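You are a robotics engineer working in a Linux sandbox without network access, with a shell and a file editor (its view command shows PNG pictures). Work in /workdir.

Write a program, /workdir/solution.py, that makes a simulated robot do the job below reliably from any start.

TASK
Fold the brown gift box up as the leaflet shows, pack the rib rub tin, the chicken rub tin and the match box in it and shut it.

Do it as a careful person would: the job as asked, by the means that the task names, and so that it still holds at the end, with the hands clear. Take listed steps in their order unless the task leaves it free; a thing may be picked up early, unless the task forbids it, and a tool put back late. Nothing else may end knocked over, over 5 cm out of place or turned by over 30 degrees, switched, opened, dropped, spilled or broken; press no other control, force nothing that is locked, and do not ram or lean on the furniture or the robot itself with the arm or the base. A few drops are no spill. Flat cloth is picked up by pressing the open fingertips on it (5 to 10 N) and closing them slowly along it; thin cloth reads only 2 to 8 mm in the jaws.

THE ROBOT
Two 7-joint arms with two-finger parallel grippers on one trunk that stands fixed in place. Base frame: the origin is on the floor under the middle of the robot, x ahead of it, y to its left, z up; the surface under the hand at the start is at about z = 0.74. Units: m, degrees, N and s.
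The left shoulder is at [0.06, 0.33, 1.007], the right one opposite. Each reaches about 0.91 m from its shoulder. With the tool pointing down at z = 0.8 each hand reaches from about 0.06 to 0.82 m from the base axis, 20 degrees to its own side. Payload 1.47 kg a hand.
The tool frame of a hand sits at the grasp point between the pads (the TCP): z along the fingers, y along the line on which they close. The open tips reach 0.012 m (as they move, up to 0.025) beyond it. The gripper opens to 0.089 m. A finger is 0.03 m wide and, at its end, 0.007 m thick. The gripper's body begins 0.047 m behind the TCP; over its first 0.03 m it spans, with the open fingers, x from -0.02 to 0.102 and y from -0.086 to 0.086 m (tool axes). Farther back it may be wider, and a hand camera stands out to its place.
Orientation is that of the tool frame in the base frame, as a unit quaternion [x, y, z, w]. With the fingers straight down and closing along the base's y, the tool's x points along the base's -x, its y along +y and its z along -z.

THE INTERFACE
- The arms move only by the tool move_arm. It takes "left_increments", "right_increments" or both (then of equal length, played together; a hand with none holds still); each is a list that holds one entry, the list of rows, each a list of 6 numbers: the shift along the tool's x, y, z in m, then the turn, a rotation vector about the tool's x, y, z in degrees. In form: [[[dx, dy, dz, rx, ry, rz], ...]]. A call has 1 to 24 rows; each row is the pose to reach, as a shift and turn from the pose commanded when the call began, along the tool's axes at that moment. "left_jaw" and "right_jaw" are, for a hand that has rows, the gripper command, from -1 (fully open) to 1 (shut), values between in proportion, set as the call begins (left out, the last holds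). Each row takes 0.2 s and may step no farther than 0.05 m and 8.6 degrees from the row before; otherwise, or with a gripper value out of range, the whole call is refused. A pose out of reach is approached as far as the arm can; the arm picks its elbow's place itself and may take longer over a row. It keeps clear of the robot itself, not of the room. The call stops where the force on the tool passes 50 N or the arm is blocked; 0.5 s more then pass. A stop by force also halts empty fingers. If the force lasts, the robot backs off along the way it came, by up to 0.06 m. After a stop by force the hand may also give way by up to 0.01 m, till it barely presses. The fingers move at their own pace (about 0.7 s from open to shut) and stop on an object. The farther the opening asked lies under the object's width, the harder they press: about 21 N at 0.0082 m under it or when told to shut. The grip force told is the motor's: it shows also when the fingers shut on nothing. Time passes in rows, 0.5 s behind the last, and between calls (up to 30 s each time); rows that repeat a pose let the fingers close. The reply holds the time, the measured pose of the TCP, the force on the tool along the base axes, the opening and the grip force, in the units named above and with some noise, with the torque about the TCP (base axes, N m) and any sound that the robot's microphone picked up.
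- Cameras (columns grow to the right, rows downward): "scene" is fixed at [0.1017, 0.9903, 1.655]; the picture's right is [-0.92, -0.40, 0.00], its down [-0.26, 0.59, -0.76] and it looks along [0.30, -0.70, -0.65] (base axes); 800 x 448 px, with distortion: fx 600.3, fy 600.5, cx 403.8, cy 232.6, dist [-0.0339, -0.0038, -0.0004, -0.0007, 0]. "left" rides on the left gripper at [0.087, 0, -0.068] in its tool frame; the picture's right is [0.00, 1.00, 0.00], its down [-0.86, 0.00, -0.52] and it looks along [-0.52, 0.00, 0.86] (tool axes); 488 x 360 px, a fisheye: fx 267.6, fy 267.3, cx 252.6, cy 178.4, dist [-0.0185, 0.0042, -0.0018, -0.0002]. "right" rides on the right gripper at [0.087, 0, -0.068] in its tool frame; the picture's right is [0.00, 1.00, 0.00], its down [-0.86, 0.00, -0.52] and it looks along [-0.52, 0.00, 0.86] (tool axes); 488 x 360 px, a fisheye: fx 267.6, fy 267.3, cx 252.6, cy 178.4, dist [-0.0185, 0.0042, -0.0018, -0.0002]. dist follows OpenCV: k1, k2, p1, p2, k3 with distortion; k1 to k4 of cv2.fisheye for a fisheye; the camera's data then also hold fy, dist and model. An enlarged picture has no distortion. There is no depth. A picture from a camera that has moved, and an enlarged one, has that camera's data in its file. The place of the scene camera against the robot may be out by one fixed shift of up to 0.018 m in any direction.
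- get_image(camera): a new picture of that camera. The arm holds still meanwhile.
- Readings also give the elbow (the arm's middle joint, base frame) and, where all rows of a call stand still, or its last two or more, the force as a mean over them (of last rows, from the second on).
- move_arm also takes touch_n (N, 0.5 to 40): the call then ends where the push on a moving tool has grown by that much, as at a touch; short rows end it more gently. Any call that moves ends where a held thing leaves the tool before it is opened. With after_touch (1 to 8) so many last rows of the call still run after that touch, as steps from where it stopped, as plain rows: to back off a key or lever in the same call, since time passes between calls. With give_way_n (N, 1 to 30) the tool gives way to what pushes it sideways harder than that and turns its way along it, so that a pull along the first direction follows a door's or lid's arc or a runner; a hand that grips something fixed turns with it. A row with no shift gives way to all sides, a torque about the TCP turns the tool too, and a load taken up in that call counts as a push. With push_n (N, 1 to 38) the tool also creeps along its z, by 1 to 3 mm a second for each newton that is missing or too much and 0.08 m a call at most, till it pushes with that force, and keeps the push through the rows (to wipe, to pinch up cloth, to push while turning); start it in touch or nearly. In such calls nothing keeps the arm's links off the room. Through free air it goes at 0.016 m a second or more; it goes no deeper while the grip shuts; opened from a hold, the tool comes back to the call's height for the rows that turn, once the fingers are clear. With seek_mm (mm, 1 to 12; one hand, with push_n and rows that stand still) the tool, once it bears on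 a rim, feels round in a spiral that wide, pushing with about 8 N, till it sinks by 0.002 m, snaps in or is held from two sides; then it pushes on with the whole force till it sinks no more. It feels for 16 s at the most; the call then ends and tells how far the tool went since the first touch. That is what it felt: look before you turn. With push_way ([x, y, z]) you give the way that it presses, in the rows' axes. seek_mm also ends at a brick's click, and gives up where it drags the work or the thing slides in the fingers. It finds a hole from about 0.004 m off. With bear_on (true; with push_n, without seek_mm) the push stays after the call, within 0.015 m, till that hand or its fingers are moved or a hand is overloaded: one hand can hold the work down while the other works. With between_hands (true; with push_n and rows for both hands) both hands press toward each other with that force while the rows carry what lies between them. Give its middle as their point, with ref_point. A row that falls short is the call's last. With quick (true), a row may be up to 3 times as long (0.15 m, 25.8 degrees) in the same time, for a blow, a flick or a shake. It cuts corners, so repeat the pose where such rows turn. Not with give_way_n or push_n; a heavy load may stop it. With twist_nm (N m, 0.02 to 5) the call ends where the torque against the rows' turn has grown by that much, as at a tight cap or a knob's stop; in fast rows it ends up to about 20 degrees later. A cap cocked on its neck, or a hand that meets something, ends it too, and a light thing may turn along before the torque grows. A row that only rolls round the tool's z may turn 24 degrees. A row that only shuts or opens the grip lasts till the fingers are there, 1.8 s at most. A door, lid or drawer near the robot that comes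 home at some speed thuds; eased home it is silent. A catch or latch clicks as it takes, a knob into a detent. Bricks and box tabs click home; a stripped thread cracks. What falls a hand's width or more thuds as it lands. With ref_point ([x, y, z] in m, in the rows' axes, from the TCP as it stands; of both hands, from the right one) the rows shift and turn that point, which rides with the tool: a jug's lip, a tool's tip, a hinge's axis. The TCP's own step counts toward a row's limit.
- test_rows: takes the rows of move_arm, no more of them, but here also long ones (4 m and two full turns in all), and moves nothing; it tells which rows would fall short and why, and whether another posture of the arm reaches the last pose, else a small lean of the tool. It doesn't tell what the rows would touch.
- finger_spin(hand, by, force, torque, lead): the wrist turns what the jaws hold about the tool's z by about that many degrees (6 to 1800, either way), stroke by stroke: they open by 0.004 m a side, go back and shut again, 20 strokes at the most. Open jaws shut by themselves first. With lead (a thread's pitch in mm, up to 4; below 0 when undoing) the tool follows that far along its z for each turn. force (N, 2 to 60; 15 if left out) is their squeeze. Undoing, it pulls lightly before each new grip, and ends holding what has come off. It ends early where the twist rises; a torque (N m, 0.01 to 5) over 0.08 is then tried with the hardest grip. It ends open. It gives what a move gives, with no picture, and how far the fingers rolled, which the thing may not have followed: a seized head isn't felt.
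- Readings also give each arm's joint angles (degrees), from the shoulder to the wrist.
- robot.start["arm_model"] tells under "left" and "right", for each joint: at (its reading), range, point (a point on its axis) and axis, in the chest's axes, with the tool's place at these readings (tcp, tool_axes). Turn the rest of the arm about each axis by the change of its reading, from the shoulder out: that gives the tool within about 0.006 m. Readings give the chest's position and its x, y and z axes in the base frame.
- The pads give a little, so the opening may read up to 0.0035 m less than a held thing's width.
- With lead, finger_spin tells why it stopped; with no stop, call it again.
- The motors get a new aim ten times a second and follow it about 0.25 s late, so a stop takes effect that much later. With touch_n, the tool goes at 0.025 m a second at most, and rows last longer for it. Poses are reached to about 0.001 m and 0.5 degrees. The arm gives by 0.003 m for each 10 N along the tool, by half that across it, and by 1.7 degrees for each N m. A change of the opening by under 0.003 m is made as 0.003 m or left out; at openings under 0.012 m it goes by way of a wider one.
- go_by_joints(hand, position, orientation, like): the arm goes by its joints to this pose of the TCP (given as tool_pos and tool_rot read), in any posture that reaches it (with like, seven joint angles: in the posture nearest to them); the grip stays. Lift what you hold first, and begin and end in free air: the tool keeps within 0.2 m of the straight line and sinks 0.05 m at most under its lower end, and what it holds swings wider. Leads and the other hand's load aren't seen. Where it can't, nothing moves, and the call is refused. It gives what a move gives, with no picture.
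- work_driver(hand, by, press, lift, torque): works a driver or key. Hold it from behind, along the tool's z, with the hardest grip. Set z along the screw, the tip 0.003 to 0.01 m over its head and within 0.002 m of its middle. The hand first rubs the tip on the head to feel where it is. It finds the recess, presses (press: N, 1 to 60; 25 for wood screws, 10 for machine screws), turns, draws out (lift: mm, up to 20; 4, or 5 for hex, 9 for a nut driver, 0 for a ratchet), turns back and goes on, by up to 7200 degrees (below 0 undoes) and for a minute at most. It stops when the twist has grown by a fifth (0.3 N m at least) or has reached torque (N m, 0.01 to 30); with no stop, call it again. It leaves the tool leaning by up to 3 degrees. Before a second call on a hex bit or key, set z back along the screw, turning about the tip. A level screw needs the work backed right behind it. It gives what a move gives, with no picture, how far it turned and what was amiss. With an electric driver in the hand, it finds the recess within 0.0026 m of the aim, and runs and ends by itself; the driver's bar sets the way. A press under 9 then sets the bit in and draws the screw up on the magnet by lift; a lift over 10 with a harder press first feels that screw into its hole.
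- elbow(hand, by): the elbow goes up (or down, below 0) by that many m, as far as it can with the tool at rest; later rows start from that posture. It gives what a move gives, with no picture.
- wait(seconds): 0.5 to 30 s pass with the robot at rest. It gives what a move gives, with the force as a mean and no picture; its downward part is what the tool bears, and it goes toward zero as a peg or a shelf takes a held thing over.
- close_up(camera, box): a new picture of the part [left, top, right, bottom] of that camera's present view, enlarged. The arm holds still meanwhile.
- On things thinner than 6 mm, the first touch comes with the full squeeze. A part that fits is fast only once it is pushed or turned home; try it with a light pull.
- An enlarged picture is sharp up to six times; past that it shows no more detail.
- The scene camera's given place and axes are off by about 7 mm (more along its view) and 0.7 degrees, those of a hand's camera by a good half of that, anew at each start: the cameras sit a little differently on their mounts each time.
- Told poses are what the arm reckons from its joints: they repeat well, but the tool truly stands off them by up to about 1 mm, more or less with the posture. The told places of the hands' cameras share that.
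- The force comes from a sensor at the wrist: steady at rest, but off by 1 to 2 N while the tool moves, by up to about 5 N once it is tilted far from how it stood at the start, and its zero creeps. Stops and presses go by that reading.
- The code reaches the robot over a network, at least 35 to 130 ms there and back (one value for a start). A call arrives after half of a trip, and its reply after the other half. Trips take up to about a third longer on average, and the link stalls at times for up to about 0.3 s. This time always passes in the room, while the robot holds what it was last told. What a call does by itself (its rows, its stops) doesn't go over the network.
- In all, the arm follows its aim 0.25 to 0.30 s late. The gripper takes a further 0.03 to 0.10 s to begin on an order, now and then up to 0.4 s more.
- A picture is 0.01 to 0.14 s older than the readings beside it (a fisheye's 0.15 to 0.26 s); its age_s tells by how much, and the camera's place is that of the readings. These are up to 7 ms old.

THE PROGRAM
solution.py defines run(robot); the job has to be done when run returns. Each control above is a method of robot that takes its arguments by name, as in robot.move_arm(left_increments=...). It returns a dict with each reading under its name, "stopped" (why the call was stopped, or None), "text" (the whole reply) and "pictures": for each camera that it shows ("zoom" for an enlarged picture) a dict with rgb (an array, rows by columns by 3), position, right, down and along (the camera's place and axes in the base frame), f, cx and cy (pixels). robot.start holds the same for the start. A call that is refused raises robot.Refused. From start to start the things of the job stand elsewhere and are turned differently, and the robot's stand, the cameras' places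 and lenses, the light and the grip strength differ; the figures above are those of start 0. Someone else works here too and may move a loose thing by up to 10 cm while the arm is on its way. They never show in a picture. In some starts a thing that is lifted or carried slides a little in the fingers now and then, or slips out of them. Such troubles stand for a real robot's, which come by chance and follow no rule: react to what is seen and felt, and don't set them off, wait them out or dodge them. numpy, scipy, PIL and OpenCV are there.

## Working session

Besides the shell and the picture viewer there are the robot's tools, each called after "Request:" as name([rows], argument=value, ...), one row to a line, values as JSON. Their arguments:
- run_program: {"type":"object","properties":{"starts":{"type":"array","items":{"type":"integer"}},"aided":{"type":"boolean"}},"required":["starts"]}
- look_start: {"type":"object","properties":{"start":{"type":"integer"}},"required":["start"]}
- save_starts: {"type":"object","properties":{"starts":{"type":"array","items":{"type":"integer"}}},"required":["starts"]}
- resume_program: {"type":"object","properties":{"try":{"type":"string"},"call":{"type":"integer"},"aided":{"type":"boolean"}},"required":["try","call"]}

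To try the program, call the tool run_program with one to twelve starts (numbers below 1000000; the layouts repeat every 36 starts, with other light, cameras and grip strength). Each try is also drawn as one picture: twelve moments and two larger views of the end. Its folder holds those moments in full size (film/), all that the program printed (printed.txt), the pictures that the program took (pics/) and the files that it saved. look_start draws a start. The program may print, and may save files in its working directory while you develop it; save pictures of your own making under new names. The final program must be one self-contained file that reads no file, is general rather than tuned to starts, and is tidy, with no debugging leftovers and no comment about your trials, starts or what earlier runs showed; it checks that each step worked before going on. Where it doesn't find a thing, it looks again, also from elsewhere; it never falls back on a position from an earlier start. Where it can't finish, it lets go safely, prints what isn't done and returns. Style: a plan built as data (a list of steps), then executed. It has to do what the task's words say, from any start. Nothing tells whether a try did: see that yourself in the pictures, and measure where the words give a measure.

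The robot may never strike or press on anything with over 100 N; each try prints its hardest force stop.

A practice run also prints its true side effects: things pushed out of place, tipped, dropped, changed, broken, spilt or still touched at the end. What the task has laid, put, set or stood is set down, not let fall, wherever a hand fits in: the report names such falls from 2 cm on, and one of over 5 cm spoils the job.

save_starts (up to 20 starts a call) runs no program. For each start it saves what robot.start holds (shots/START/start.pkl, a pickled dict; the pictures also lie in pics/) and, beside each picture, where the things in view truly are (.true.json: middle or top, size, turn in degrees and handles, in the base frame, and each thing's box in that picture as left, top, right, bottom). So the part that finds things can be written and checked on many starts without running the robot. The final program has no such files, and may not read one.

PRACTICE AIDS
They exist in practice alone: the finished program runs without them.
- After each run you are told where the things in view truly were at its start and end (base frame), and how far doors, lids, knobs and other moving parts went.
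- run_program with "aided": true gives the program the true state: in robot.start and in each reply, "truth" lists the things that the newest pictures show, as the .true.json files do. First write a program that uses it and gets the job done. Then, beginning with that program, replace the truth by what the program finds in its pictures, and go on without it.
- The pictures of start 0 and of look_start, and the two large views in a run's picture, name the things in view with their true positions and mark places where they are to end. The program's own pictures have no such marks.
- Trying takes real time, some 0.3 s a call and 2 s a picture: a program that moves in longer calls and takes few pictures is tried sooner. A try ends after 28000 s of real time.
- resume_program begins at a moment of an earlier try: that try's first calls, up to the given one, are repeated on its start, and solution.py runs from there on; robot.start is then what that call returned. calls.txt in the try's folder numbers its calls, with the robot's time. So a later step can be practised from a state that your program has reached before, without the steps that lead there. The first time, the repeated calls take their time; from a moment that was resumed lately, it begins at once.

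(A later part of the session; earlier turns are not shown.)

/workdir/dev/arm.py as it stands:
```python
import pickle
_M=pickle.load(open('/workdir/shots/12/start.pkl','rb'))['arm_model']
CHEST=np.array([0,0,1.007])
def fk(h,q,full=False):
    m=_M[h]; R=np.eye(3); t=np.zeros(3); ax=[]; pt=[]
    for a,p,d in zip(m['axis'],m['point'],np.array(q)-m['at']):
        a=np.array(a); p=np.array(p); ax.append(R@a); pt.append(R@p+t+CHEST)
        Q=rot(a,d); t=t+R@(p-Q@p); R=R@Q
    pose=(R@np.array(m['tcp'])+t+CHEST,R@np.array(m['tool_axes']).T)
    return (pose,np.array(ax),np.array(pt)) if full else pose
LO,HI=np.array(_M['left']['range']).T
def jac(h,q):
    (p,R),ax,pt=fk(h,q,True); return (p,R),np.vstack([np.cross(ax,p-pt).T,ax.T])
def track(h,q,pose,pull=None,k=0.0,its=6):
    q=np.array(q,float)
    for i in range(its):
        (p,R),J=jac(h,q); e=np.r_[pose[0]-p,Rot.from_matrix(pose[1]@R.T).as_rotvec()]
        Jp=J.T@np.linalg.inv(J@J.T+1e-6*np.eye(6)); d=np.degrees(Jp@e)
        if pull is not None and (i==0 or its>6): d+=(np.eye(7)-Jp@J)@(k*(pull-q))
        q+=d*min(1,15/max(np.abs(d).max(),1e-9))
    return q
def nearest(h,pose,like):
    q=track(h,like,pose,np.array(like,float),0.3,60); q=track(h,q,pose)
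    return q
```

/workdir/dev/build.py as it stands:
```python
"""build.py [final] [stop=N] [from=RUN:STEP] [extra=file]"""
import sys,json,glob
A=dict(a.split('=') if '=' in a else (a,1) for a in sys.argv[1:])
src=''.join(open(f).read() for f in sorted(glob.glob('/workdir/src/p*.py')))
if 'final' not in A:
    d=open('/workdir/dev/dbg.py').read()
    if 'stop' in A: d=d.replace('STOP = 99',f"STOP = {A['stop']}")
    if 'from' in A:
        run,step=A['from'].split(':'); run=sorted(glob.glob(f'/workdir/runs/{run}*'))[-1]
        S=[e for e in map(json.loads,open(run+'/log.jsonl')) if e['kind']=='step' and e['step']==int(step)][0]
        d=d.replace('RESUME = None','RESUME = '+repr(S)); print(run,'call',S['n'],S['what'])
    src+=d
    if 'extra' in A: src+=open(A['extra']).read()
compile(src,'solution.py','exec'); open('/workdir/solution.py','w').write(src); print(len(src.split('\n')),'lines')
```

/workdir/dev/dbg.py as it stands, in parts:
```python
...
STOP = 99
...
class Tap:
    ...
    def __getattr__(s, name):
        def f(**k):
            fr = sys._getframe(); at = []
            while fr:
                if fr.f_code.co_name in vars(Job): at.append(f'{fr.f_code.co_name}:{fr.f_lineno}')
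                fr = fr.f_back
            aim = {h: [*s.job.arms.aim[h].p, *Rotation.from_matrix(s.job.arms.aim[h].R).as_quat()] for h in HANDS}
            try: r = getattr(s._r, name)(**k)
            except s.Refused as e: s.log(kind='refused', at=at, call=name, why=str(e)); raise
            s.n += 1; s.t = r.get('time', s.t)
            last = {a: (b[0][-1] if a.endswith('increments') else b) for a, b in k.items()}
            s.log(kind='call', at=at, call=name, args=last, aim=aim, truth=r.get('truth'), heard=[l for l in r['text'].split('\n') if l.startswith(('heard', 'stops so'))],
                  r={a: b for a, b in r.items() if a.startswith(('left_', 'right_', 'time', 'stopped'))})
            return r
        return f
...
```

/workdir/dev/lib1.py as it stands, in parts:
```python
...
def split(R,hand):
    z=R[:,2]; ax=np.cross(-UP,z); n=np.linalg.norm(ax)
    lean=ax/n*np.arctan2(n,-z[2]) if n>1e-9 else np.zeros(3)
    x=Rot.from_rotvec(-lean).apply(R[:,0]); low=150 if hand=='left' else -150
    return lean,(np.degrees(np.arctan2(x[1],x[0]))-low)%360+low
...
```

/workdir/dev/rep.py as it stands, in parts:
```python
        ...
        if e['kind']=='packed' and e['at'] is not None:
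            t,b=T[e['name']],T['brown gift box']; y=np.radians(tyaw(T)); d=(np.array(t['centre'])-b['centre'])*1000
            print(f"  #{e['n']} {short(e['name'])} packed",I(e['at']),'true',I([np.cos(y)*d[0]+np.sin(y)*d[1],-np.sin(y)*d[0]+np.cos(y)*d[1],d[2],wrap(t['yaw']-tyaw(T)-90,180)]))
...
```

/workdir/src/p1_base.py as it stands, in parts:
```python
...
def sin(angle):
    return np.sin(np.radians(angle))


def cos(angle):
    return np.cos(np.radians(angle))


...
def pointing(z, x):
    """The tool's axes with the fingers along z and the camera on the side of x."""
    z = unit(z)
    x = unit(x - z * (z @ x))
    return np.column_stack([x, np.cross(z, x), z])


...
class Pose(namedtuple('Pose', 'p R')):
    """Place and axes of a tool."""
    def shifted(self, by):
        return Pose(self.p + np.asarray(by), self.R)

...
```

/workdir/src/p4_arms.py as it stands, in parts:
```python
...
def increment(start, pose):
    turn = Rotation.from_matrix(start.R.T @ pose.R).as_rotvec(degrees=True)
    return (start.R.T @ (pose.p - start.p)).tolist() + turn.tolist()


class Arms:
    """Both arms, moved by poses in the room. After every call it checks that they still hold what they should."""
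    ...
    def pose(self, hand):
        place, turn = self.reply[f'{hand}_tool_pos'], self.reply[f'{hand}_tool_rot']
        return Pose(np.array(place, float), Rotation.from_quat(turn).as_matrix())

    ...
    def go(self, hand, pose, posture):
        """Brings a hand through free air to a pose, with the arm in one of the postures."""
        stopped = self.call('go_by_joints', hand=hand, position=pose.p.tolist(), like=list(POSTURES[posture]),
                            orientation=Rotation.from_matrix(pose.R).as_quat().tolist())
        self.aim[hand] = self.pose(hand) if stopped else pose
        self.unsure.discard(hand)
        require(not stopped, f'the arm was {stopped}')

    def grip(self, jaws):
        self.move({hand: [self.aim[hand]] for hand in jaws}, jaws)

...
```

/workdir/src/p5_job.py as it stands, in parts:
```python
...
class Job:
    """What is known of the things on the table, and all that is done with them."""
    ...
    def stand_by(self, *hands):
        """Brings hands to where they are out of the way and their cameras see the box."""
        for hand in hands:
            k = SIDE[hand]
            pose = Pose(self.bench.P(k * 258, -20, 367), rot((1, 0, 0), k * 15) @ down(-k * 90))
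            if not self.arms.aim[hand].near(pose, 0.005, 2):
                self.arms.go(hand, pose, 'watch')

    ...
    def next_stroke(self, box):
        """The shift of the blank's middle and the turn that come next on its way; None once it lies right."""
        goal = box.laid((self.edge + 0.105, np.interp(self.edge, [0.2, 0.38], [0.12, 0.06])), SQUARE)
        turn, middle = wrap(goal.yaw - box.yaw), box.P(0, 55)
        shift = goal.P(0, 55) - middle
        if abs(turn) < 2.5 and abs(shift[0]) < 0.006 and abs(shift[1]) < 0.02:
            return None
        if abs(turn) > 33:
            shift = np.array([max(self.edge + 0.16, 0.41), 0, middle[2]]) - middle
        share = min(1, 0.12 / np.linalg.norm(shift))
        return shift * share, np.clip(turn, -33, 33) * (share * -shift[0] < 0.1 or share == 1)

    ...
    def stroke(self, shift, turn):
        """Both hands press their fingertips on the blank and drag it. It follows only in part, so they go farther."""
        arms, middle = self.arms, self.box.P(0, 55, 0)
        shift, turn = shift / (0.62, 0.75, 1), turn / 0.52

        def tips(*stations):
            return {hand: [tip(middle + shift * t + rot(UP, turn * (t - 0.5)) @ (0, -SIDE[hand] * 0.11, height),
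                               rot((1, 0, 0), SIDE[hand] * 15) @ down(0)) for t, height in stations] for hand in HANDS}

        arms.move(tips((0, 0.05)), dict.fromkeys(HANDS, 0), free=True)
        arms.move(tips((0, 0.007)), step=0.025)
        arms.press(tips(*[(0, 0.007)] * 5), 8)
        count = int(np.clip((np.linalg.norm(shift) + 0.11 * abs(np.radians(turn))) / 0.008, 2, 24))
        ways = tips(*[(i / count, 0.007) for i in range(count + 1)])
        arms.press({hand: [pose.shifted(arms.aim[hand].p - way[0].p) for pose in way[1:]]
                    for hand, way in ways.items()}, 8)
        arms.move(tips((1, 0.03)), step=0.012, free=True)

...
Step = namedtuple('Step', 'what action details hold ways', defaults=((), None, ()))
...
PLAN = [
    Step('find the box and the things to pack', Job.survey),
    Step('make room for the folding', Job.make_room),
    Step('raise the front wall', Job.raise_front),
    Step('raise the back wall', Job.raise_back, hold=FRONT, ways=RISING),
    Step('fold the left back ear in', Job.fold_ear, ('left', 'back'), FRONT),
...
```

```bash
cd /workdir && sed -i "s/t,b=T\[e\['name'\]\],T\['brown gift box'\]; y=np.radians(tyaw(T)); d=(np.array(t\['centre'\])-b\['centre'\])/t,bb=T[e['name']],T['brown gift box']; y=np.radians(tyaw(T)); d=(np.array(t['centre'])-bb['centre'])/" dev/rep.py && for s in 2 19; do python3 dev/rep.py 037_start$s 11 | cut -c1-190; done; python3 dev/dry2.py 0.42 2 3 | grep raise_front | cut -c1-150
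python3 - <<'E'
p='/workdir/dev/dbg.py'; s=open(p).read()
s=s.replace("heard=[l for l in r['text'].split('\\n') if l.startswith(('heard', 'stops so'))],","heard=[l for l in r['text'].split('\\n') if l.startswith(('heard', 'stops so'))], more=[l for l in r['text'].split('\\n') if not l.startswith(('heard', 'stops so', 'left_', 'right_', 'time', 'chest', 'stopped'))],")
open(p,'w').write(s)
p='/workdir/src/p5_job.py'; s=open(p).read()
a=s.index("        count = int(np.clip((np.linalg.norm(shift) + 0.11"); b=s.index("        arms.move(tips((1, 0.03))")
s=s[:a]+'''        ways = tips(*[(t, 0.007) for t in np.linspace(0, 1, 7)])
        arms.move({hand: [pose.shifted(arms.aim[hand].p - way[0].p) for pose in way[1:]]
                   for hand, way in ways.items()}, step=0.008)
'''+s[b:]
s=s.replace("shift, turn = shift / (0.62, 0.75, 1), turn / 0.52","shift, turn = shift / 0.9, turn / 0.9")
s=s.replace("share = min(1, 0.12 / np.linalg.norm(shift))","share = 0.12 / max(0.12, np.linalg.norm(shift))")
open(p,'w').write(s)
E
cat > /tmp/x.py <<'E'

_run = run
_move = Arms.move
def move(self, ways, jaws=(), step=0.045, **k):
    if step == 0.008 and len(ways) == 2:
        for i in range(0, 6, 2): _move(self, {h: w[i:i+2] for h, w in ways.items()}, jaws, step=step, **k)
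    else: return _move(self, ways, jaws, step=step, **k)
Arms.move = move
def probe(job):
    arms = job.arms; robot = arms.robot._r; job.stand_by('left'); out = open('probe.txt', 'w')
    def R(a): return pointing(np.array([cos(a), 0, -sin(a)]), np.array([0, 1.0, 0]))
    arms.go('right', Pose(np.array([0.25, 0.05, 0.88]), R(65)), 'hook')
    for o in (0.058, 0.085):
        arms.grip({'right': o})
        for y in (0.05,) if o > 0.06 else (0.12, 0.05, -0.02):
            for a in (57, 65, 72, 80):
                res = []
                for x in (0.19, 0.21, 0.23, 0.25):
                    rows = [increment(arms.aim['right'], Pose(np.array([x, y, z]), R(a))) for z in np.arange(0.83, 0.715, -0.005)]
                    t = robot.test_rows(right_increments=[rows])['text']; print(o, y, a, x, t[:400].replace('\n', ' '), file=out)
    job.stand_by('right')
PLAN[2] = Step('drag', Job.drag_to_edge); PLAN[3] = Step('probe', probe); STOP = 4
E
python3 dev/build.py extra=/tmp/x.py
```

```text
/workdir/runs/037_start2
## 11 pack the rib rub tin t=354 n=204
  #204 look 446/0 at [495, 0] -89 err [0, 0] 0.1  | rbe=90 fw=89 lfe=90 row=90 rwt=88 bw=89 riw=91 rfe=90 low=90 lwt=88 liw=91 lbe=90
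  #207 rrt [36, 1] at [446, -418] err [-1, 3] -0
  #211 368s put_in:1232 r e=[0, 0, 0] 0.3 F=[0, 0, -1] o=54.0 q=[42, 12, -27, 136, 9, 31, -172]  | 
  #214 look 257/0 at [495, -1] -88 err [0, -1] 0.2  | 
  #214 in hand 15/9 moved [4, -1, 0] err [1, -1, -1] tilt 0
  #226 look 474/0 at [495, 0] -89 err [0, 0] 0.1  | 
  #226 rrt packed [60, 7] true [63, 8, 10, 1]
## 12 pack the chicken rub tin t=394 n=226
  #229 crt [42, 0] at [661, -410] err [0, 1] 0
  #237 look 261/0 at [495, -1] -88 err [0, -1] 0.3  | 
  #237 in hand 15/10 moved [2, 0, 0] err [0, -1, 0] tilt 1
  #246 look 479/0 at [495, 0] -89 err [0, 0] 0.0  | 
  #246 crt packed [-6, 7] true [-2, 6, 10, 1]
## 13 crease the tuck flap t=430 n=246
## 14 fold the lid's right wing t=442 n=251
  #254 look 331/1 at [515, 1] -89 err [-1, 1] 4.9 fl-3 | l=6 tf=50
  #264 look 313/0 at [510, 0] -89 err [-1, 0] -0.4  | rlw=86
## 15 fold the lid's left wing t=458 n=264
  #273 look 270/4 at [509, 1] -89 err [-1, 1] -0.0 li+4 fl-5 | 
  #283 look 307/1 at [511, 0] -89 err [0, 0] 0.1 li+3 fl-5 | llw=86
## 16 tuck the flap in t=488 n=283
  #289 look 493/0 at [511, 0] -89 err [0, 0] -0.0 fl-4 | l=2
  #295 511s tuck:1317 l e=[3, -1, 7] 1.7 F=[2, 1, 9] o=87.6 q=[37, 19, 0, 115, -1, 44, 129]  | l=70 tf=103 llw=89 rlw=89
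  #296 512s tuck:1318 l e=[0, 1, -16] 0.1 F=[0, 1, 0] o=84.4 q=[37, 13, 0, 110, 0, 57, 128] r e=[-16, 139, -59] 0.1 F=[0, 0, 0] o=0.0 q=[4, 67, 21, 53, 33, 84, -9] row 3 (left hand): the hel
  #302 look 530/0 x9 at [497, 0] -89 err [-1, 0] 0.1 fl-4 | 
## 17 press the lid shut t=520 n=302
  #310 look 615/0 x9 at [497, 0] -89 err [-1, 0] 0.1 li-4 fl-3 | l=90 tf=90
## 18 end t=532 n=310
/workdir/runs/037_start19
## 11 pack the rib rub tin t=492 n=292
  #292 look 431/0 at [521, -1] -90 err [0, 1] -0.1  | liw=93 lwt=86 low=90 lbe=90 lfe=90 bw=89 rbe=90 fw=90 riw=94 rwt=85 row=90 rfe=90
  #295 rrt [36, 0] at [509, -405] err [0, 1] -0
  #302 look 243/0 at [521, -1] -90 err [0, 1] 0.1  | 
  #302 in hand 29/0 moved [1, 0, 0] err [1, 0, 0] tilt 0
  #314 look 448/0 at [520, -1] -90 err [-1, 1] -0.1  | 
  #314 rrt packed [57, 4] true [63, 5, 10, 0]
## 12 pack the chicken rub tin t=527 n=314
  #317 crt [36, 0] at [701, -395] err [0, 2] -0
  #324 look 258/0 at [521, -1] -90 err [0, 1] -0.1  | 
  #324 in hand 28/0 moved [1, 0, 0] err [0, 1, 0] tilt 0
  #333 look 443/0 at [521, -1] -90 err [0, 1] -0.1  | 
  #333 crt packed [-3, 4] true [-4, 4, 10, 0]
## 13 crease the tuck flap t=561 n=333
## 14 fold the lid's right wing t=572 n=338
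  #341 look 360/1 at [538, -1] -90 err [-3, 0] 5.1 ba-3 li+4 | tf=51 l=6
  #351 look 389/7 at [540, 1] -90 err [-1, 2] -0.5 fl-5 | rlw=85
## 15 fold the lid's left wing t=589 n=351
  #360 look 326/0 at [535, -1] -90 err [-1, 1] 0.3  | 
  #370 look 369/0 at [536, -2] -90 err [1, 1] 0.4 li-3 fl-4 | llw=86
## 16 tuck the flap in t=619 n=370
  #376 look 522/0 at [534, -2] -90 err [-1, 1] 0.1 fl-4 | l=3
  #382 642s tuck:1317 l e=[3, 0, 8] 1.5 F=[1, 2, 11] o=87.2 q=[38, 22, -2, 110, 0, 46, 125]  | l=68 tf=104 llw=89 rlw=89
  #383 643s tuck:1318 l e=[0, 2, -16] 0.3 F=[0, 0, 0] o=84.0 q=[37, 17, -2, 104, 1, 59, 125] r e=[-13, 140, -60] 0.1 F=[1, 0, -2] o=0.0 q=[1, 78, 36, 38, 18, 88, -1] row 3 (left hand): the h
  #389 look 588/0 x9 at [520, -1] -90 err [0, 1] -0.2 li+7 fl-6 | 
## 17 press the lid shut t=651 n=389
  #397 look 586/0 x9 at [520, -2] -90 err [0, 0] 0.0 fl-6 | tf=90 l=90
## 18 end t=663 n=397
   47 raise_front:304 r[21, 14, 20, 133, -44, 25, -10] 
   48 raise_front:305 r[21, 14, 20, 133, -44, 25, -10] 
   49 raise_front:306 r[21, 14, 20, 133, -44, 25, -10] 
   50 raise_front:307 r[21, 14, 20, 133, -44, 25, -10] 
1474 lines
```

Request:
run_program(starts=[23,19], aided=true)

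```text
start 23: the program ran to its end; ended at 357 s after 331 calls; force stops 0; side effects: none; picture: runs/038_start23/film.png
truly, at the start (base frame, m): brown gift box middle [0.551, 0.004, 0.741], turned 137.0 degrees; rib rub tin middle [0.335, -0.396, 0.748], turned 179.0 degrees; brown gift box inside top [0.548, 0.001, 0.743], turned 137.0 degrees; chicken rub tin middle [0.619, -0.294, 0.748], turned -10.0 degrees; match box middle [0.414, 0.338, 0.748], turned -72.0 degrees; brown gift box left lid wing middle [0.501, -0.231, 0.741], turned to 0.0 degrees (shut 90.0, open 0.0); brown gift box right outer wall middle [0.445, 0.103, 0.741], turned to 0.0 degrees (shut 90.0, open 0.0); brown gift box right wall top middle [0.416, 0.131, 0.741], turned to 0.0 degrees (shut 90.0, open 0.0); brown gift box tuck flap middle [0.344, -0.216, 0.741], turned to -0.0 degrees (shut 90.0, open 0.0); brown gift box right inner wall middle [0.388, 0.157, 0.741], turned to 0.0 degrees (shut 90.0, open 0.0); brown gift box right front ear middle [0.522, 0.171, 0.741], turned to -0.0 degrees (shut 90.0, open 0.0); brown gift box left back ear middle [0.58, -0.163, 0.741], turned to 0.0 degrees (shut 90.0, open 0.0); brown gift box lid middle [0.411, -0.145, 0.741], turned to 0.0 degrees (shut 90.0, open 0.0); brown gift box right back ear middle [0.383, 0.022, 0.741], turned to 0.0 degrees (shut 90.0, open 0.0); brown gift box front wall middle [0.621, 0.079, 0.741], turned to 0.0 degrees (shut 90.0, open 0.0); brown gift box back wall middle [0.48, -0.071, 0.741], turned to -0.0 degrees (shut 90.0, open 0.0)
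truly, at the end (base frame, m): brown gift box middle [0.332, 0.114, 0.742], turned -92.0 degrees; rib rub tin middle [0.335, -0.396, 0.748], turned 179.0 degrees; brown gift box inside top [0.336, 0.114, 0.743], turned -92.0 degrees; chicken rub tin middle [0.579, -0.4, 0.748], turned -10.0 degrees; match box middle [0.472, 0.405, 0.748], turned -72.0 degrees; brown gift box left back ear middle [0.438, 0.245, 0.742], turned to 0.3 degrees (shut 90.0, open 0.0); brown gift box left lid wing middle [0.541, 0.231, 0.742], turned to 0.3 degrees (shut 90.0, open 0.0); brown gift box left outer wall middle [0.337, 0.259, 0.741], turned to -0.0 degrees (shut 90.0, open 0.0); brown gift box left wall top middle [0.339, 0.299, 0.742], turned to 0.1 degrees (shut 90.0, open 0.0); brown gift box back wall middle [0.435, 0.11, 0.742], turned to -0.0 degrees (shut 90.0, open 0.0); brown gift box left inner wall middle [0.34, 0.338, 0.742], turned to 0.0 degrees (shut 90.0, open 0.0); brown gift box lid middle [0.536, 0.107, 0.742], turned to 0.0 degrees (shut 90.0, open 0.0); brown gift box right inner wall middle [0.324, -0.11, 0.742], turned to -0.0 degrees (shut 90.0, open 0.0); brown gift box tuck flap middle [0.634, 0.103, 0.742], turned to 0.2 degrees (shut 90.0, open 0.0); brown gift box right back ear middle [0.429, -0.025, 0.742], turned to -0.0 degrees (shut 90.0, open 0.0); brown gift box right wall top middle [0.325, -0.071, 0.742], turned to 0.0 degrees (shut 90.0, open 0.0)
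truly, parts that move: brown gift box left lid wing turns from 90 (shut) to 0 (open) degrees: 0 at the start, 0 to 0.3 on the way, 0.3 at the end; brown gift box right outer wall turns from 90 (shut) to 0 (open) degrees: 0 at the start, 0 to 0.1 on the way, -0 at the end; brown gift box right wall top turns from 90 (shut) to 0 (open) degrees: 0 at the start, 0 to 0.1 on the way, 0 at the end; brown gift box tuck flap turns from 90 (shut) to 0 (open) degrees: -0 at the start, -0 to 0.3 on the way, 0.2 at the end; brown gift box right inner wall turns from 90 (shut) to 0 (open) degrees: 0 at the start, 0 to 0 on the way, -0 at the end; brown gift box right front ear turns from 90 (shut) to 0 (open) degrees: -0 at the start, -0 to -0 on the way, 0 at the end; brown gift box left back ear turns from 90 (shut) to 0 (open) degrees: 0 at the start, 0 to 0.3 on the way, 0.3 at the end; brown gift box lid turns from 90 (shut) to 0 (open) degrees: 0 at the start, 0 to 0 on the way, 0 at the end
Could not drag: the blank does not follow the fingers.
end 356.5

start 19: the program ran to its end; ended at 428 s after 368 calls; force stops 0; side effects: none; picture: runs/038_start19/film.png
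truly, at the start (base frame, m): brown gift box middle [0.669, -0.027, 0.741], turned 51.0 degrees; rib rub tin middle [0.474, -0.326, 0.748], turned 133.0 degrees; brown gift box inside top [0.666, -0.025, 0.743], turned 51.0 degrees; chicken rub tin middle [0.701, -0.397, 0.748], turned 96.0 degrees; match box middle [0.729, 0.322, 0.748], turned -70.0 degrees; brown gift box lid middle [0.51, 0.101, 0.741], turned to -0.0 degrees (shut 90.0, open 0.0); brown gift box tuck flap middle [0.434, 0.162, 0.741], turned to -0.0 degrees (shut 90.0, open 0.0); brown gift box left lid wing middle [0.431, 0.004, 0.741], turned to 0.0 degrees (shut 90.0, open 0.0); brown gift box back wall middle [0.589, 0.037, 0.741], turned to -0.0 degrees (shut 90.0, open 0.0); brown gift box right lid wing middle [0.587, 0.198, 0.741], turned to 0.0 degrees (shut 90.0, open 0.0); brown gift box left back ear middle [0.505, -0.069, 0.741], turned to 0.0 degrees (shut 90.0, open 0.0); brown gift box left inner wall middle [0.529, -0.202, 0.741], turned to 0.0 degrees (shut 90.0, open 0.0); brown gift box right back ear middle [0.675, 0.142, 0.741], turned to 0.0 degrees (shut 90.0, open 0.0); brown gift box left wall top middle [0.553, -0.171, 0.741], turned to 0.0 degrees (shut 90.0, open 0.0); brown gift box left outer wall middle [0.578, -0.14, 0.741], turned to 0.0 degrees (shut 90.0, open 0.0); brown gift box right outer wall middle [0.76, 0.085, 0.741], turned to 0.0 degrees (shut 90.0, open 0.0)
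truly, at the end (base frame, m): brown gift box middle [0.53, 0.055, 0.742], turned -88.0 degrees; rib rub tin middle [0.507, -0.406, 0.748], turned 130.0 degrees; brown gift box inside top [0.534, 0.055, 0.743], turned -88.0 degrees; chicken rub tin middle [0.701, -0.397, 0.748], turned 96.0 degrees; match box middle [0.668, 0.368, 0.748], turned -70.0 degrees; brown gift box left wall top middle [0.522, 0.24, 0.742], turned to 0.1 degrees (shut 90.0, open 0.0); brown gift box left inner wall middle [0.52, 0.279, 0.742], turned to 0.0 degrees (shut 90.0, open 0.0); brown gift box left outer wall middle [0.524, 0.2, 0.741], turned to -0.0 degrees (shut 90.0, open 0.0); brown gift box right inner wall middle [0.54, -0.169, 0.742], turned to -0.0 degrees (shut 90.0, open 0.0); brown gift box left front ear middle [0.422, 0.186, 0.742], turned to 0.0 degrees (shut 90.0, open 0.0); brown gift box right wall top middle [0.538, -0.129, 0.742], turned to 0.0 degrees (shut 90.0, open 0.0); brown gift box left back ear middle [0.626, 0.195, 0.742], turned to -0.0 degrees (shut 90.0, open 0.0); brown gift box right outer wall middle [0.536, -0.09, 0.742], turned to 0.0 degrees (shut 90.0, open 0.0); brown gift box right front ear middle [0.434, -0.084, 0.742], turned to 0.0 degrees (shut 90.0, open 0.0); brown gift box front wall middle [0.427, 0.051, 0.742], turned to 0.1 degrees (shut 90.0, open 0.0); brown gift box right back ear middle [0.637, -0.075, 0.742], turned to 0.2 degrees (shut 90.0, open 0.0)
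truly, parts that move: brown gift box lid turns from 90 (shut) to 0 (open) degrees: -0 at the start, -0 to -0 on the way, -0 at the end; brown gift box tuck flap turns from 90 (shut) to 0 (open) degrees: -0 at the start, -0 to 0.1 on the way, 0.1 at the end; brown gift box left lid wing turns from 90 (shut) to 0 (open) degrees: 0 at the start, 0 to 0.4 on the way, 0.4 at the end; brown gift box back wall turns from 90 (shut) to 0 (open) degrees: -0 at the start, -0.1 to -0 on the way, 0 at the end; brown gift box right lid wing turns from 90 (shut) to 0 (open) degrees: 0 at the start, 0 to 0.3 on the way, 0.2 at the end; brown gift box left back ear turns from 90 (shut) to 0 (open) degrees: 0 at the start, 0 to 0.2 on the way, -0 at the end; brown gift box left inner wall turns from 90 (shut) to 0 (open) degrees: 0 at the start, 0 to 0.1 on the way, 0 at the end; brown gift box right back ear turns from 90 (shut) to 0 (open) degrees: 0 at the start, 0 to 0.2 on the way, 0.2 at the end
Could not make room for the folding: the right hand did not get hold of the rib rub tin.
Could not drag: the blank does not follow the fingers.
end 427.5
```

```bash
cd /workdir && wc -l src/*.py && cat src/p1_base.py src/p4_arms.py
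```

```text
  110 src/p1_base.py
  142 src/p2_model.py
  281 src/p3_see.py
  148 src/p4_arms.py
  709 src/p5_job.py
 1390 total
"""Folds the gift box as its leaflet shows, packs the two tins and the match box in it and shuts it.

The work is the list PLAN at the end of this file. Places in the room are in metres in the robot's
base frame; places on the box are in millimetres in the frame of its floor; angles are in degrees.
"""
from collections import namedtuple
from itertools import product

import cv2
import numpy as np
from scipy.spatial.transform import Rotation

TABLE = 0.74
UP = np.array([0.0, 0.0, 1.0])
HANDS = ('left', 'right')
SIDE = {'left': -1, 'right': 1}
OTHER = {'left': 'right', 'right': 'left'}
WIDE = 0.0889


class Failed(Exception):
    """A step did not come out as it should."""


def require(condition, otherwise):
    if not condition:
        raise Failed(otherwise)


# ---------------------------------------------------------------- geometry

def sin(angle):
    return np.sin(np.radians(angle))


def cos(angle):
    return np.cos(np.radians(angle))


def wrap(angle, period=360):
    return (angle + period / 2) % period - period / 2


def unit(vector):
    vector = np.asarray(vector, float)
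    return vector / np.linalg.norm(vector)


def rot(axis, angle):
    return cv2.Rodrigues(unit(axis) * np.radians(angle))[0]


def pointing(z, x):
    """The tool's axes with the fingers along z and the camera on the side of x."""
    z = unit(z)
    x = unit(x - z * (z @ x))
    return np.column_stack([x, np.cross(z, x), z])


def down(angle):
    """Fingers straight down, the camera at this bearing from them."""
    return pointing(-UP, np.array([cos(angle), sin(angle), 0]))


def bearing(R):
    """Which way a frame's x axis points, seen from above."""
    return np.degrees(np.arctan2(R[1, 0], R[0, 0]))


def steps(first, last, size):
    return np.linspace(first, last, int(np.ceil(abs(last - first) / size)) + 1)[1:]


def tween(keys, counts):
    """Values that lead from key to key, so many of them for each stretch."""
    keys = np.array(keys, float)
    return [a + (b - a) * i / n for a, b, n in zip(keys, keys[1:], counts) for i in range(1, n + 1)]


class Pose(namedtuple('Pose', 'p R')):
    """Place and axes of a tool."""

    def shifted(self, by):
        return Pose(self.p + np.asarray(by), self.R)

    def back(self, by):
        return self.shifted(-by * self.R[:, 2])

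    def toward(self, other, share):
        turn = Rotation.from_matrix(self.R.T @ other.R).as_rotvec()
        return Pose(self.p + (other.p - self.p) * share, self.R @ cv2.Rodrigues(turn * share)[0])

    def gap(self, other):
        turn = Rotation.from_matrix(self.R.T @ other.R).magnitude()
        return np.linalg.norm(other.p - self.p), np.degrees(turn)

    def near(self, other, distance, angle):
        return np.less(self.gap(other), (distance, angle)).all()


def tip(point, R, opening=0.0, aside=0.0):
    """The pose that puts the fingertips' middle, or a spot aside of it along tool y, at a point."""
    swing = (opening / 2 - 0.009) / 0.055
    beyond = 0.055 * np.sqrt(1 - swing ** 2) - 0.0299
    return Pose(point - R @ np.array([0, aside, beyond]), R)


def pad(point, R, opening, way, behind=0.0):
    """The pose that puts the pad's end of the finger lying toward `way` at a point."""
    return tip(point, R, opening, np.sign(R[:, 1] @ way) * (opening / 2 + behind))


# ---------------------------------------------------------------- moving

# The joint angles near which an arm begins a piece of work, so that it stays within its ranges.
POSTURES = {
    'survey': (0, -20, 0, 110, 0, 70, -150),
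    'watch': (0, -10, 0, 110, 20, 70, 110),
    'drag': (15, 0, 15, 125, 0, 55, 30),
    'hook': (35, 0, 35, 150, -60, 35, 30),
    'front': (30, 0, 20, 135, -20, 35, -30),
    'wing': (-20, 30, 10, 110, 70, 80, 120),
    'back ear': (0, 34, -16, 100, 66, 92, 150),
    'front ear': (-20, 10, 10, 130, 70, 80, 0),
    'ears': (-15, 12, 42, 115, -10, 55, -145),
    'side': (0, 10, 0, 130, 50, 60, 20),
    'pick': (0, 0, 0, 120, 0, 60, -30),
    'reach': (0, 40, 0, 70, 0, 90, -150),
    'flap': (-15, 25, 10, 105, 65, 85, 10),
    'lid': (-25, 45, 22, 96, 72, 83, 46),
    'tuck': (10, 0, 10, 100, 0, 70, 120),
    'backstop': (-20, 30, 10, 100, 70, 80, -60),
}
GIVE = 0.00045  # m by which an arm yields for each newton


def paced(start, ways, step, turn):
    """Rows, each a pose for every moving hand, that lead from the start along the ways in small steps."""
    rows, last = [], start
    for i in range(max(map(len, ways.values()))):
        goal = {hand: way[min(i, len(way) - 1)] for hand, way in ways.items()}
        gaps = np.array([last[hand].gap(goal[hand]) for hand in ways])
        count = max(1, int(np.ceil((gaps / (step, turn)).max() - 1e-3)))
        rows += [{hand: last[hand].toward(goal[hand], j / count) for hand in ways} for j in range(1, count + 1)]
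        last = goal
    return rows


def increment(start, pose):
    turn = Rotation.from_matrix(start.R.T @ pose.R).as_rotvec(degrees=True)
    return (start.R.T @ (pose.p - start.p)).tolist() + turn.tolist()


class Arms:
    """Both arms, moved by poses in the room. After every call it checks that they still hold what they should."""

    def __init__(self, robot):
        self.robot, self.reply = robot, robot.start
        self.aim = {hand: self.pose(hand) for hand in HANDS}
        self.unsure = set(HANDS)
        self.holding = {}
        self.clicks = 0
        self.mounts = {hand: np.zeros(6) for hand in HANDS}

    def pose(self, hand):
        place, turn = self.reply[f'{hand}_tool_pos'], self.reply[f'{hand}_tool_rot']
        return Pose(np.array(place, float), Rotation.from_quat(turn).as_matrix())

    def opening(self, hand):
        return self.reply[f'{hand}_opening']

    def force(self, hand):
        return np.array(self.reply.get(f'{hand}_mean force', self.reply[f'{hand}_contact_force']))

    def call(self, control, **arguments):
        try:
            self.reply = getattr(self.robot, control)(**arguments)
        except self.robot.Refused as refusal:
            raise Failed(f'the robot refused a move ({refusal})') from None
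        self.clicks += self.reply['text'].count('click')
        return self.reply['stopped']

    def check_holds(self):
        for hand, width in list(self.holding.items()):
            if self.opening(hand) < width / 2:
                del self.holding[hand]
                raise Failed(f'the {hand} hand lost its hold')

    def play(self, rows, jaws, **options):
        """One call of move_arm; gives why it was stopped, if it was."""
        for hand in rows[0]:
            options[f'{hand}_increments'] = [[increment(self.aim[hand], row[hand]) for row in rows]]
            if hand in jaws:
                options[f'{hand}_jaw'] = float(np.clip(1 - 2 * jaws[hand] / WIDE, -1, 1))
                self.holding.pop(hand, None)
        stopped = self.call('move_arm', **options)
        for hand, pose in rows[-1].items():
            self.aim[hand] = self.pose(hand) if stopped else pose
            if stopped:
                self.unsure.add(hand)
        self.check_holds()
        require(not stopped or 'left the tool' in stopped or 'as was asked' in stopped, f'the arm was {stopped}')
        return stopped

    def move(self, ways, jaws=(), step=0.045, turn=8.4, free=False, **options):
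        """Leads hands along lists of poses; gives whether a touch ended that. `free` ways end in free air."""
        rows = paced(self.aim, ways, step, turn)
        for _ in range(8):
            stopped = self.play(rows[:24], jaws, **options)
            if stopped and 'as was asked' in stopped:
                return True
            rows, jaws = rows[int(stopped.split()[3]) - 1 if stopped else 24:], ()
            if not rows:
                break
            rows = paced(self.aim, {hand: [row[hand] for row in rows] for hand in ways}, step, turn)
        require(not rows, 'a move did not come to its end')
        if free:
            self.aim.update({hand: self.pose(hand) for hand in self.unsure & set(ways)})
            self.unsure -= set(ways)
        return False

    def press(self, ways, force, **options):
        """Leads hands along their ways while they push: one hand straight down, two along their fingers."""
        way = np.array([0, 0, 1.0]) if len(ways) > 1 else self.aim[next(iter(ways))].R.T @ -UP
        self.play(paced(self.aim, ways, 0.045, 8.4), (), push_n=force, push_way=way.tolist(), **options)
        for hand in ways:
            aim, along = self.aim[hand], self.aim[hand].R @ way
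            self.aim[hand] = aim.shifted(along * ((self.pose(hand).p - aim.p - self.force(hand) * GIVE) @ along))
            self.unsure.add(hand)

    def bear_down(self, hand, force):
        """Presses a hand down and keeps that up, without dragging sideways at what lies under it."""
        self.press({hand: [self.aim[hand]] * 8}, force)
        eased = self.aim[hand].shifted(self.force(hand) * (1, 1, 0) * GIVE)
        self.press({hand: [eased] * 4}, force, bear_on=True)

    def go(self, hand, pose, posture):
        """Brings a hand through free air to a pose, with the arm in one of the postures."""
        stopped = self.call('go_by_joints', hand=hand, position=pose.p.tolist(), like=list(POSTURES[posture]),
                            orientation=Rotation.from_matrix(pose.R).as_quat().tolist())
        self.aim[hand] = self.pose(hand) if stopped else pose
        self.unsure.discard(hand)
        require(not stopped, f'the arm was {stopped}')

    def grip(self, jaws):
        self.move({hand: [self.aim[hand]] for hand in jaws}, jaws)

    def has(self, hand, width, leeway, what):
        """Checks by the opening that the shut jaws are on the thing meant, and keeps an eye on that from now on."""
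        require(abs(self.opening(hand) - width) <= leeway, f'the {hand} hand did not get hold of {what}')
        self.holding[hand] = width

    def wait(self, seconds):
        self.call('wait', seconds=seconds)

    def views(self, hands=HANDS):
        self.wait(0.5)
        return [View(hand, self.robot.get_image(camera=hand)['pictures'][hand], self.mounts[hand]) for hand in hands]
```

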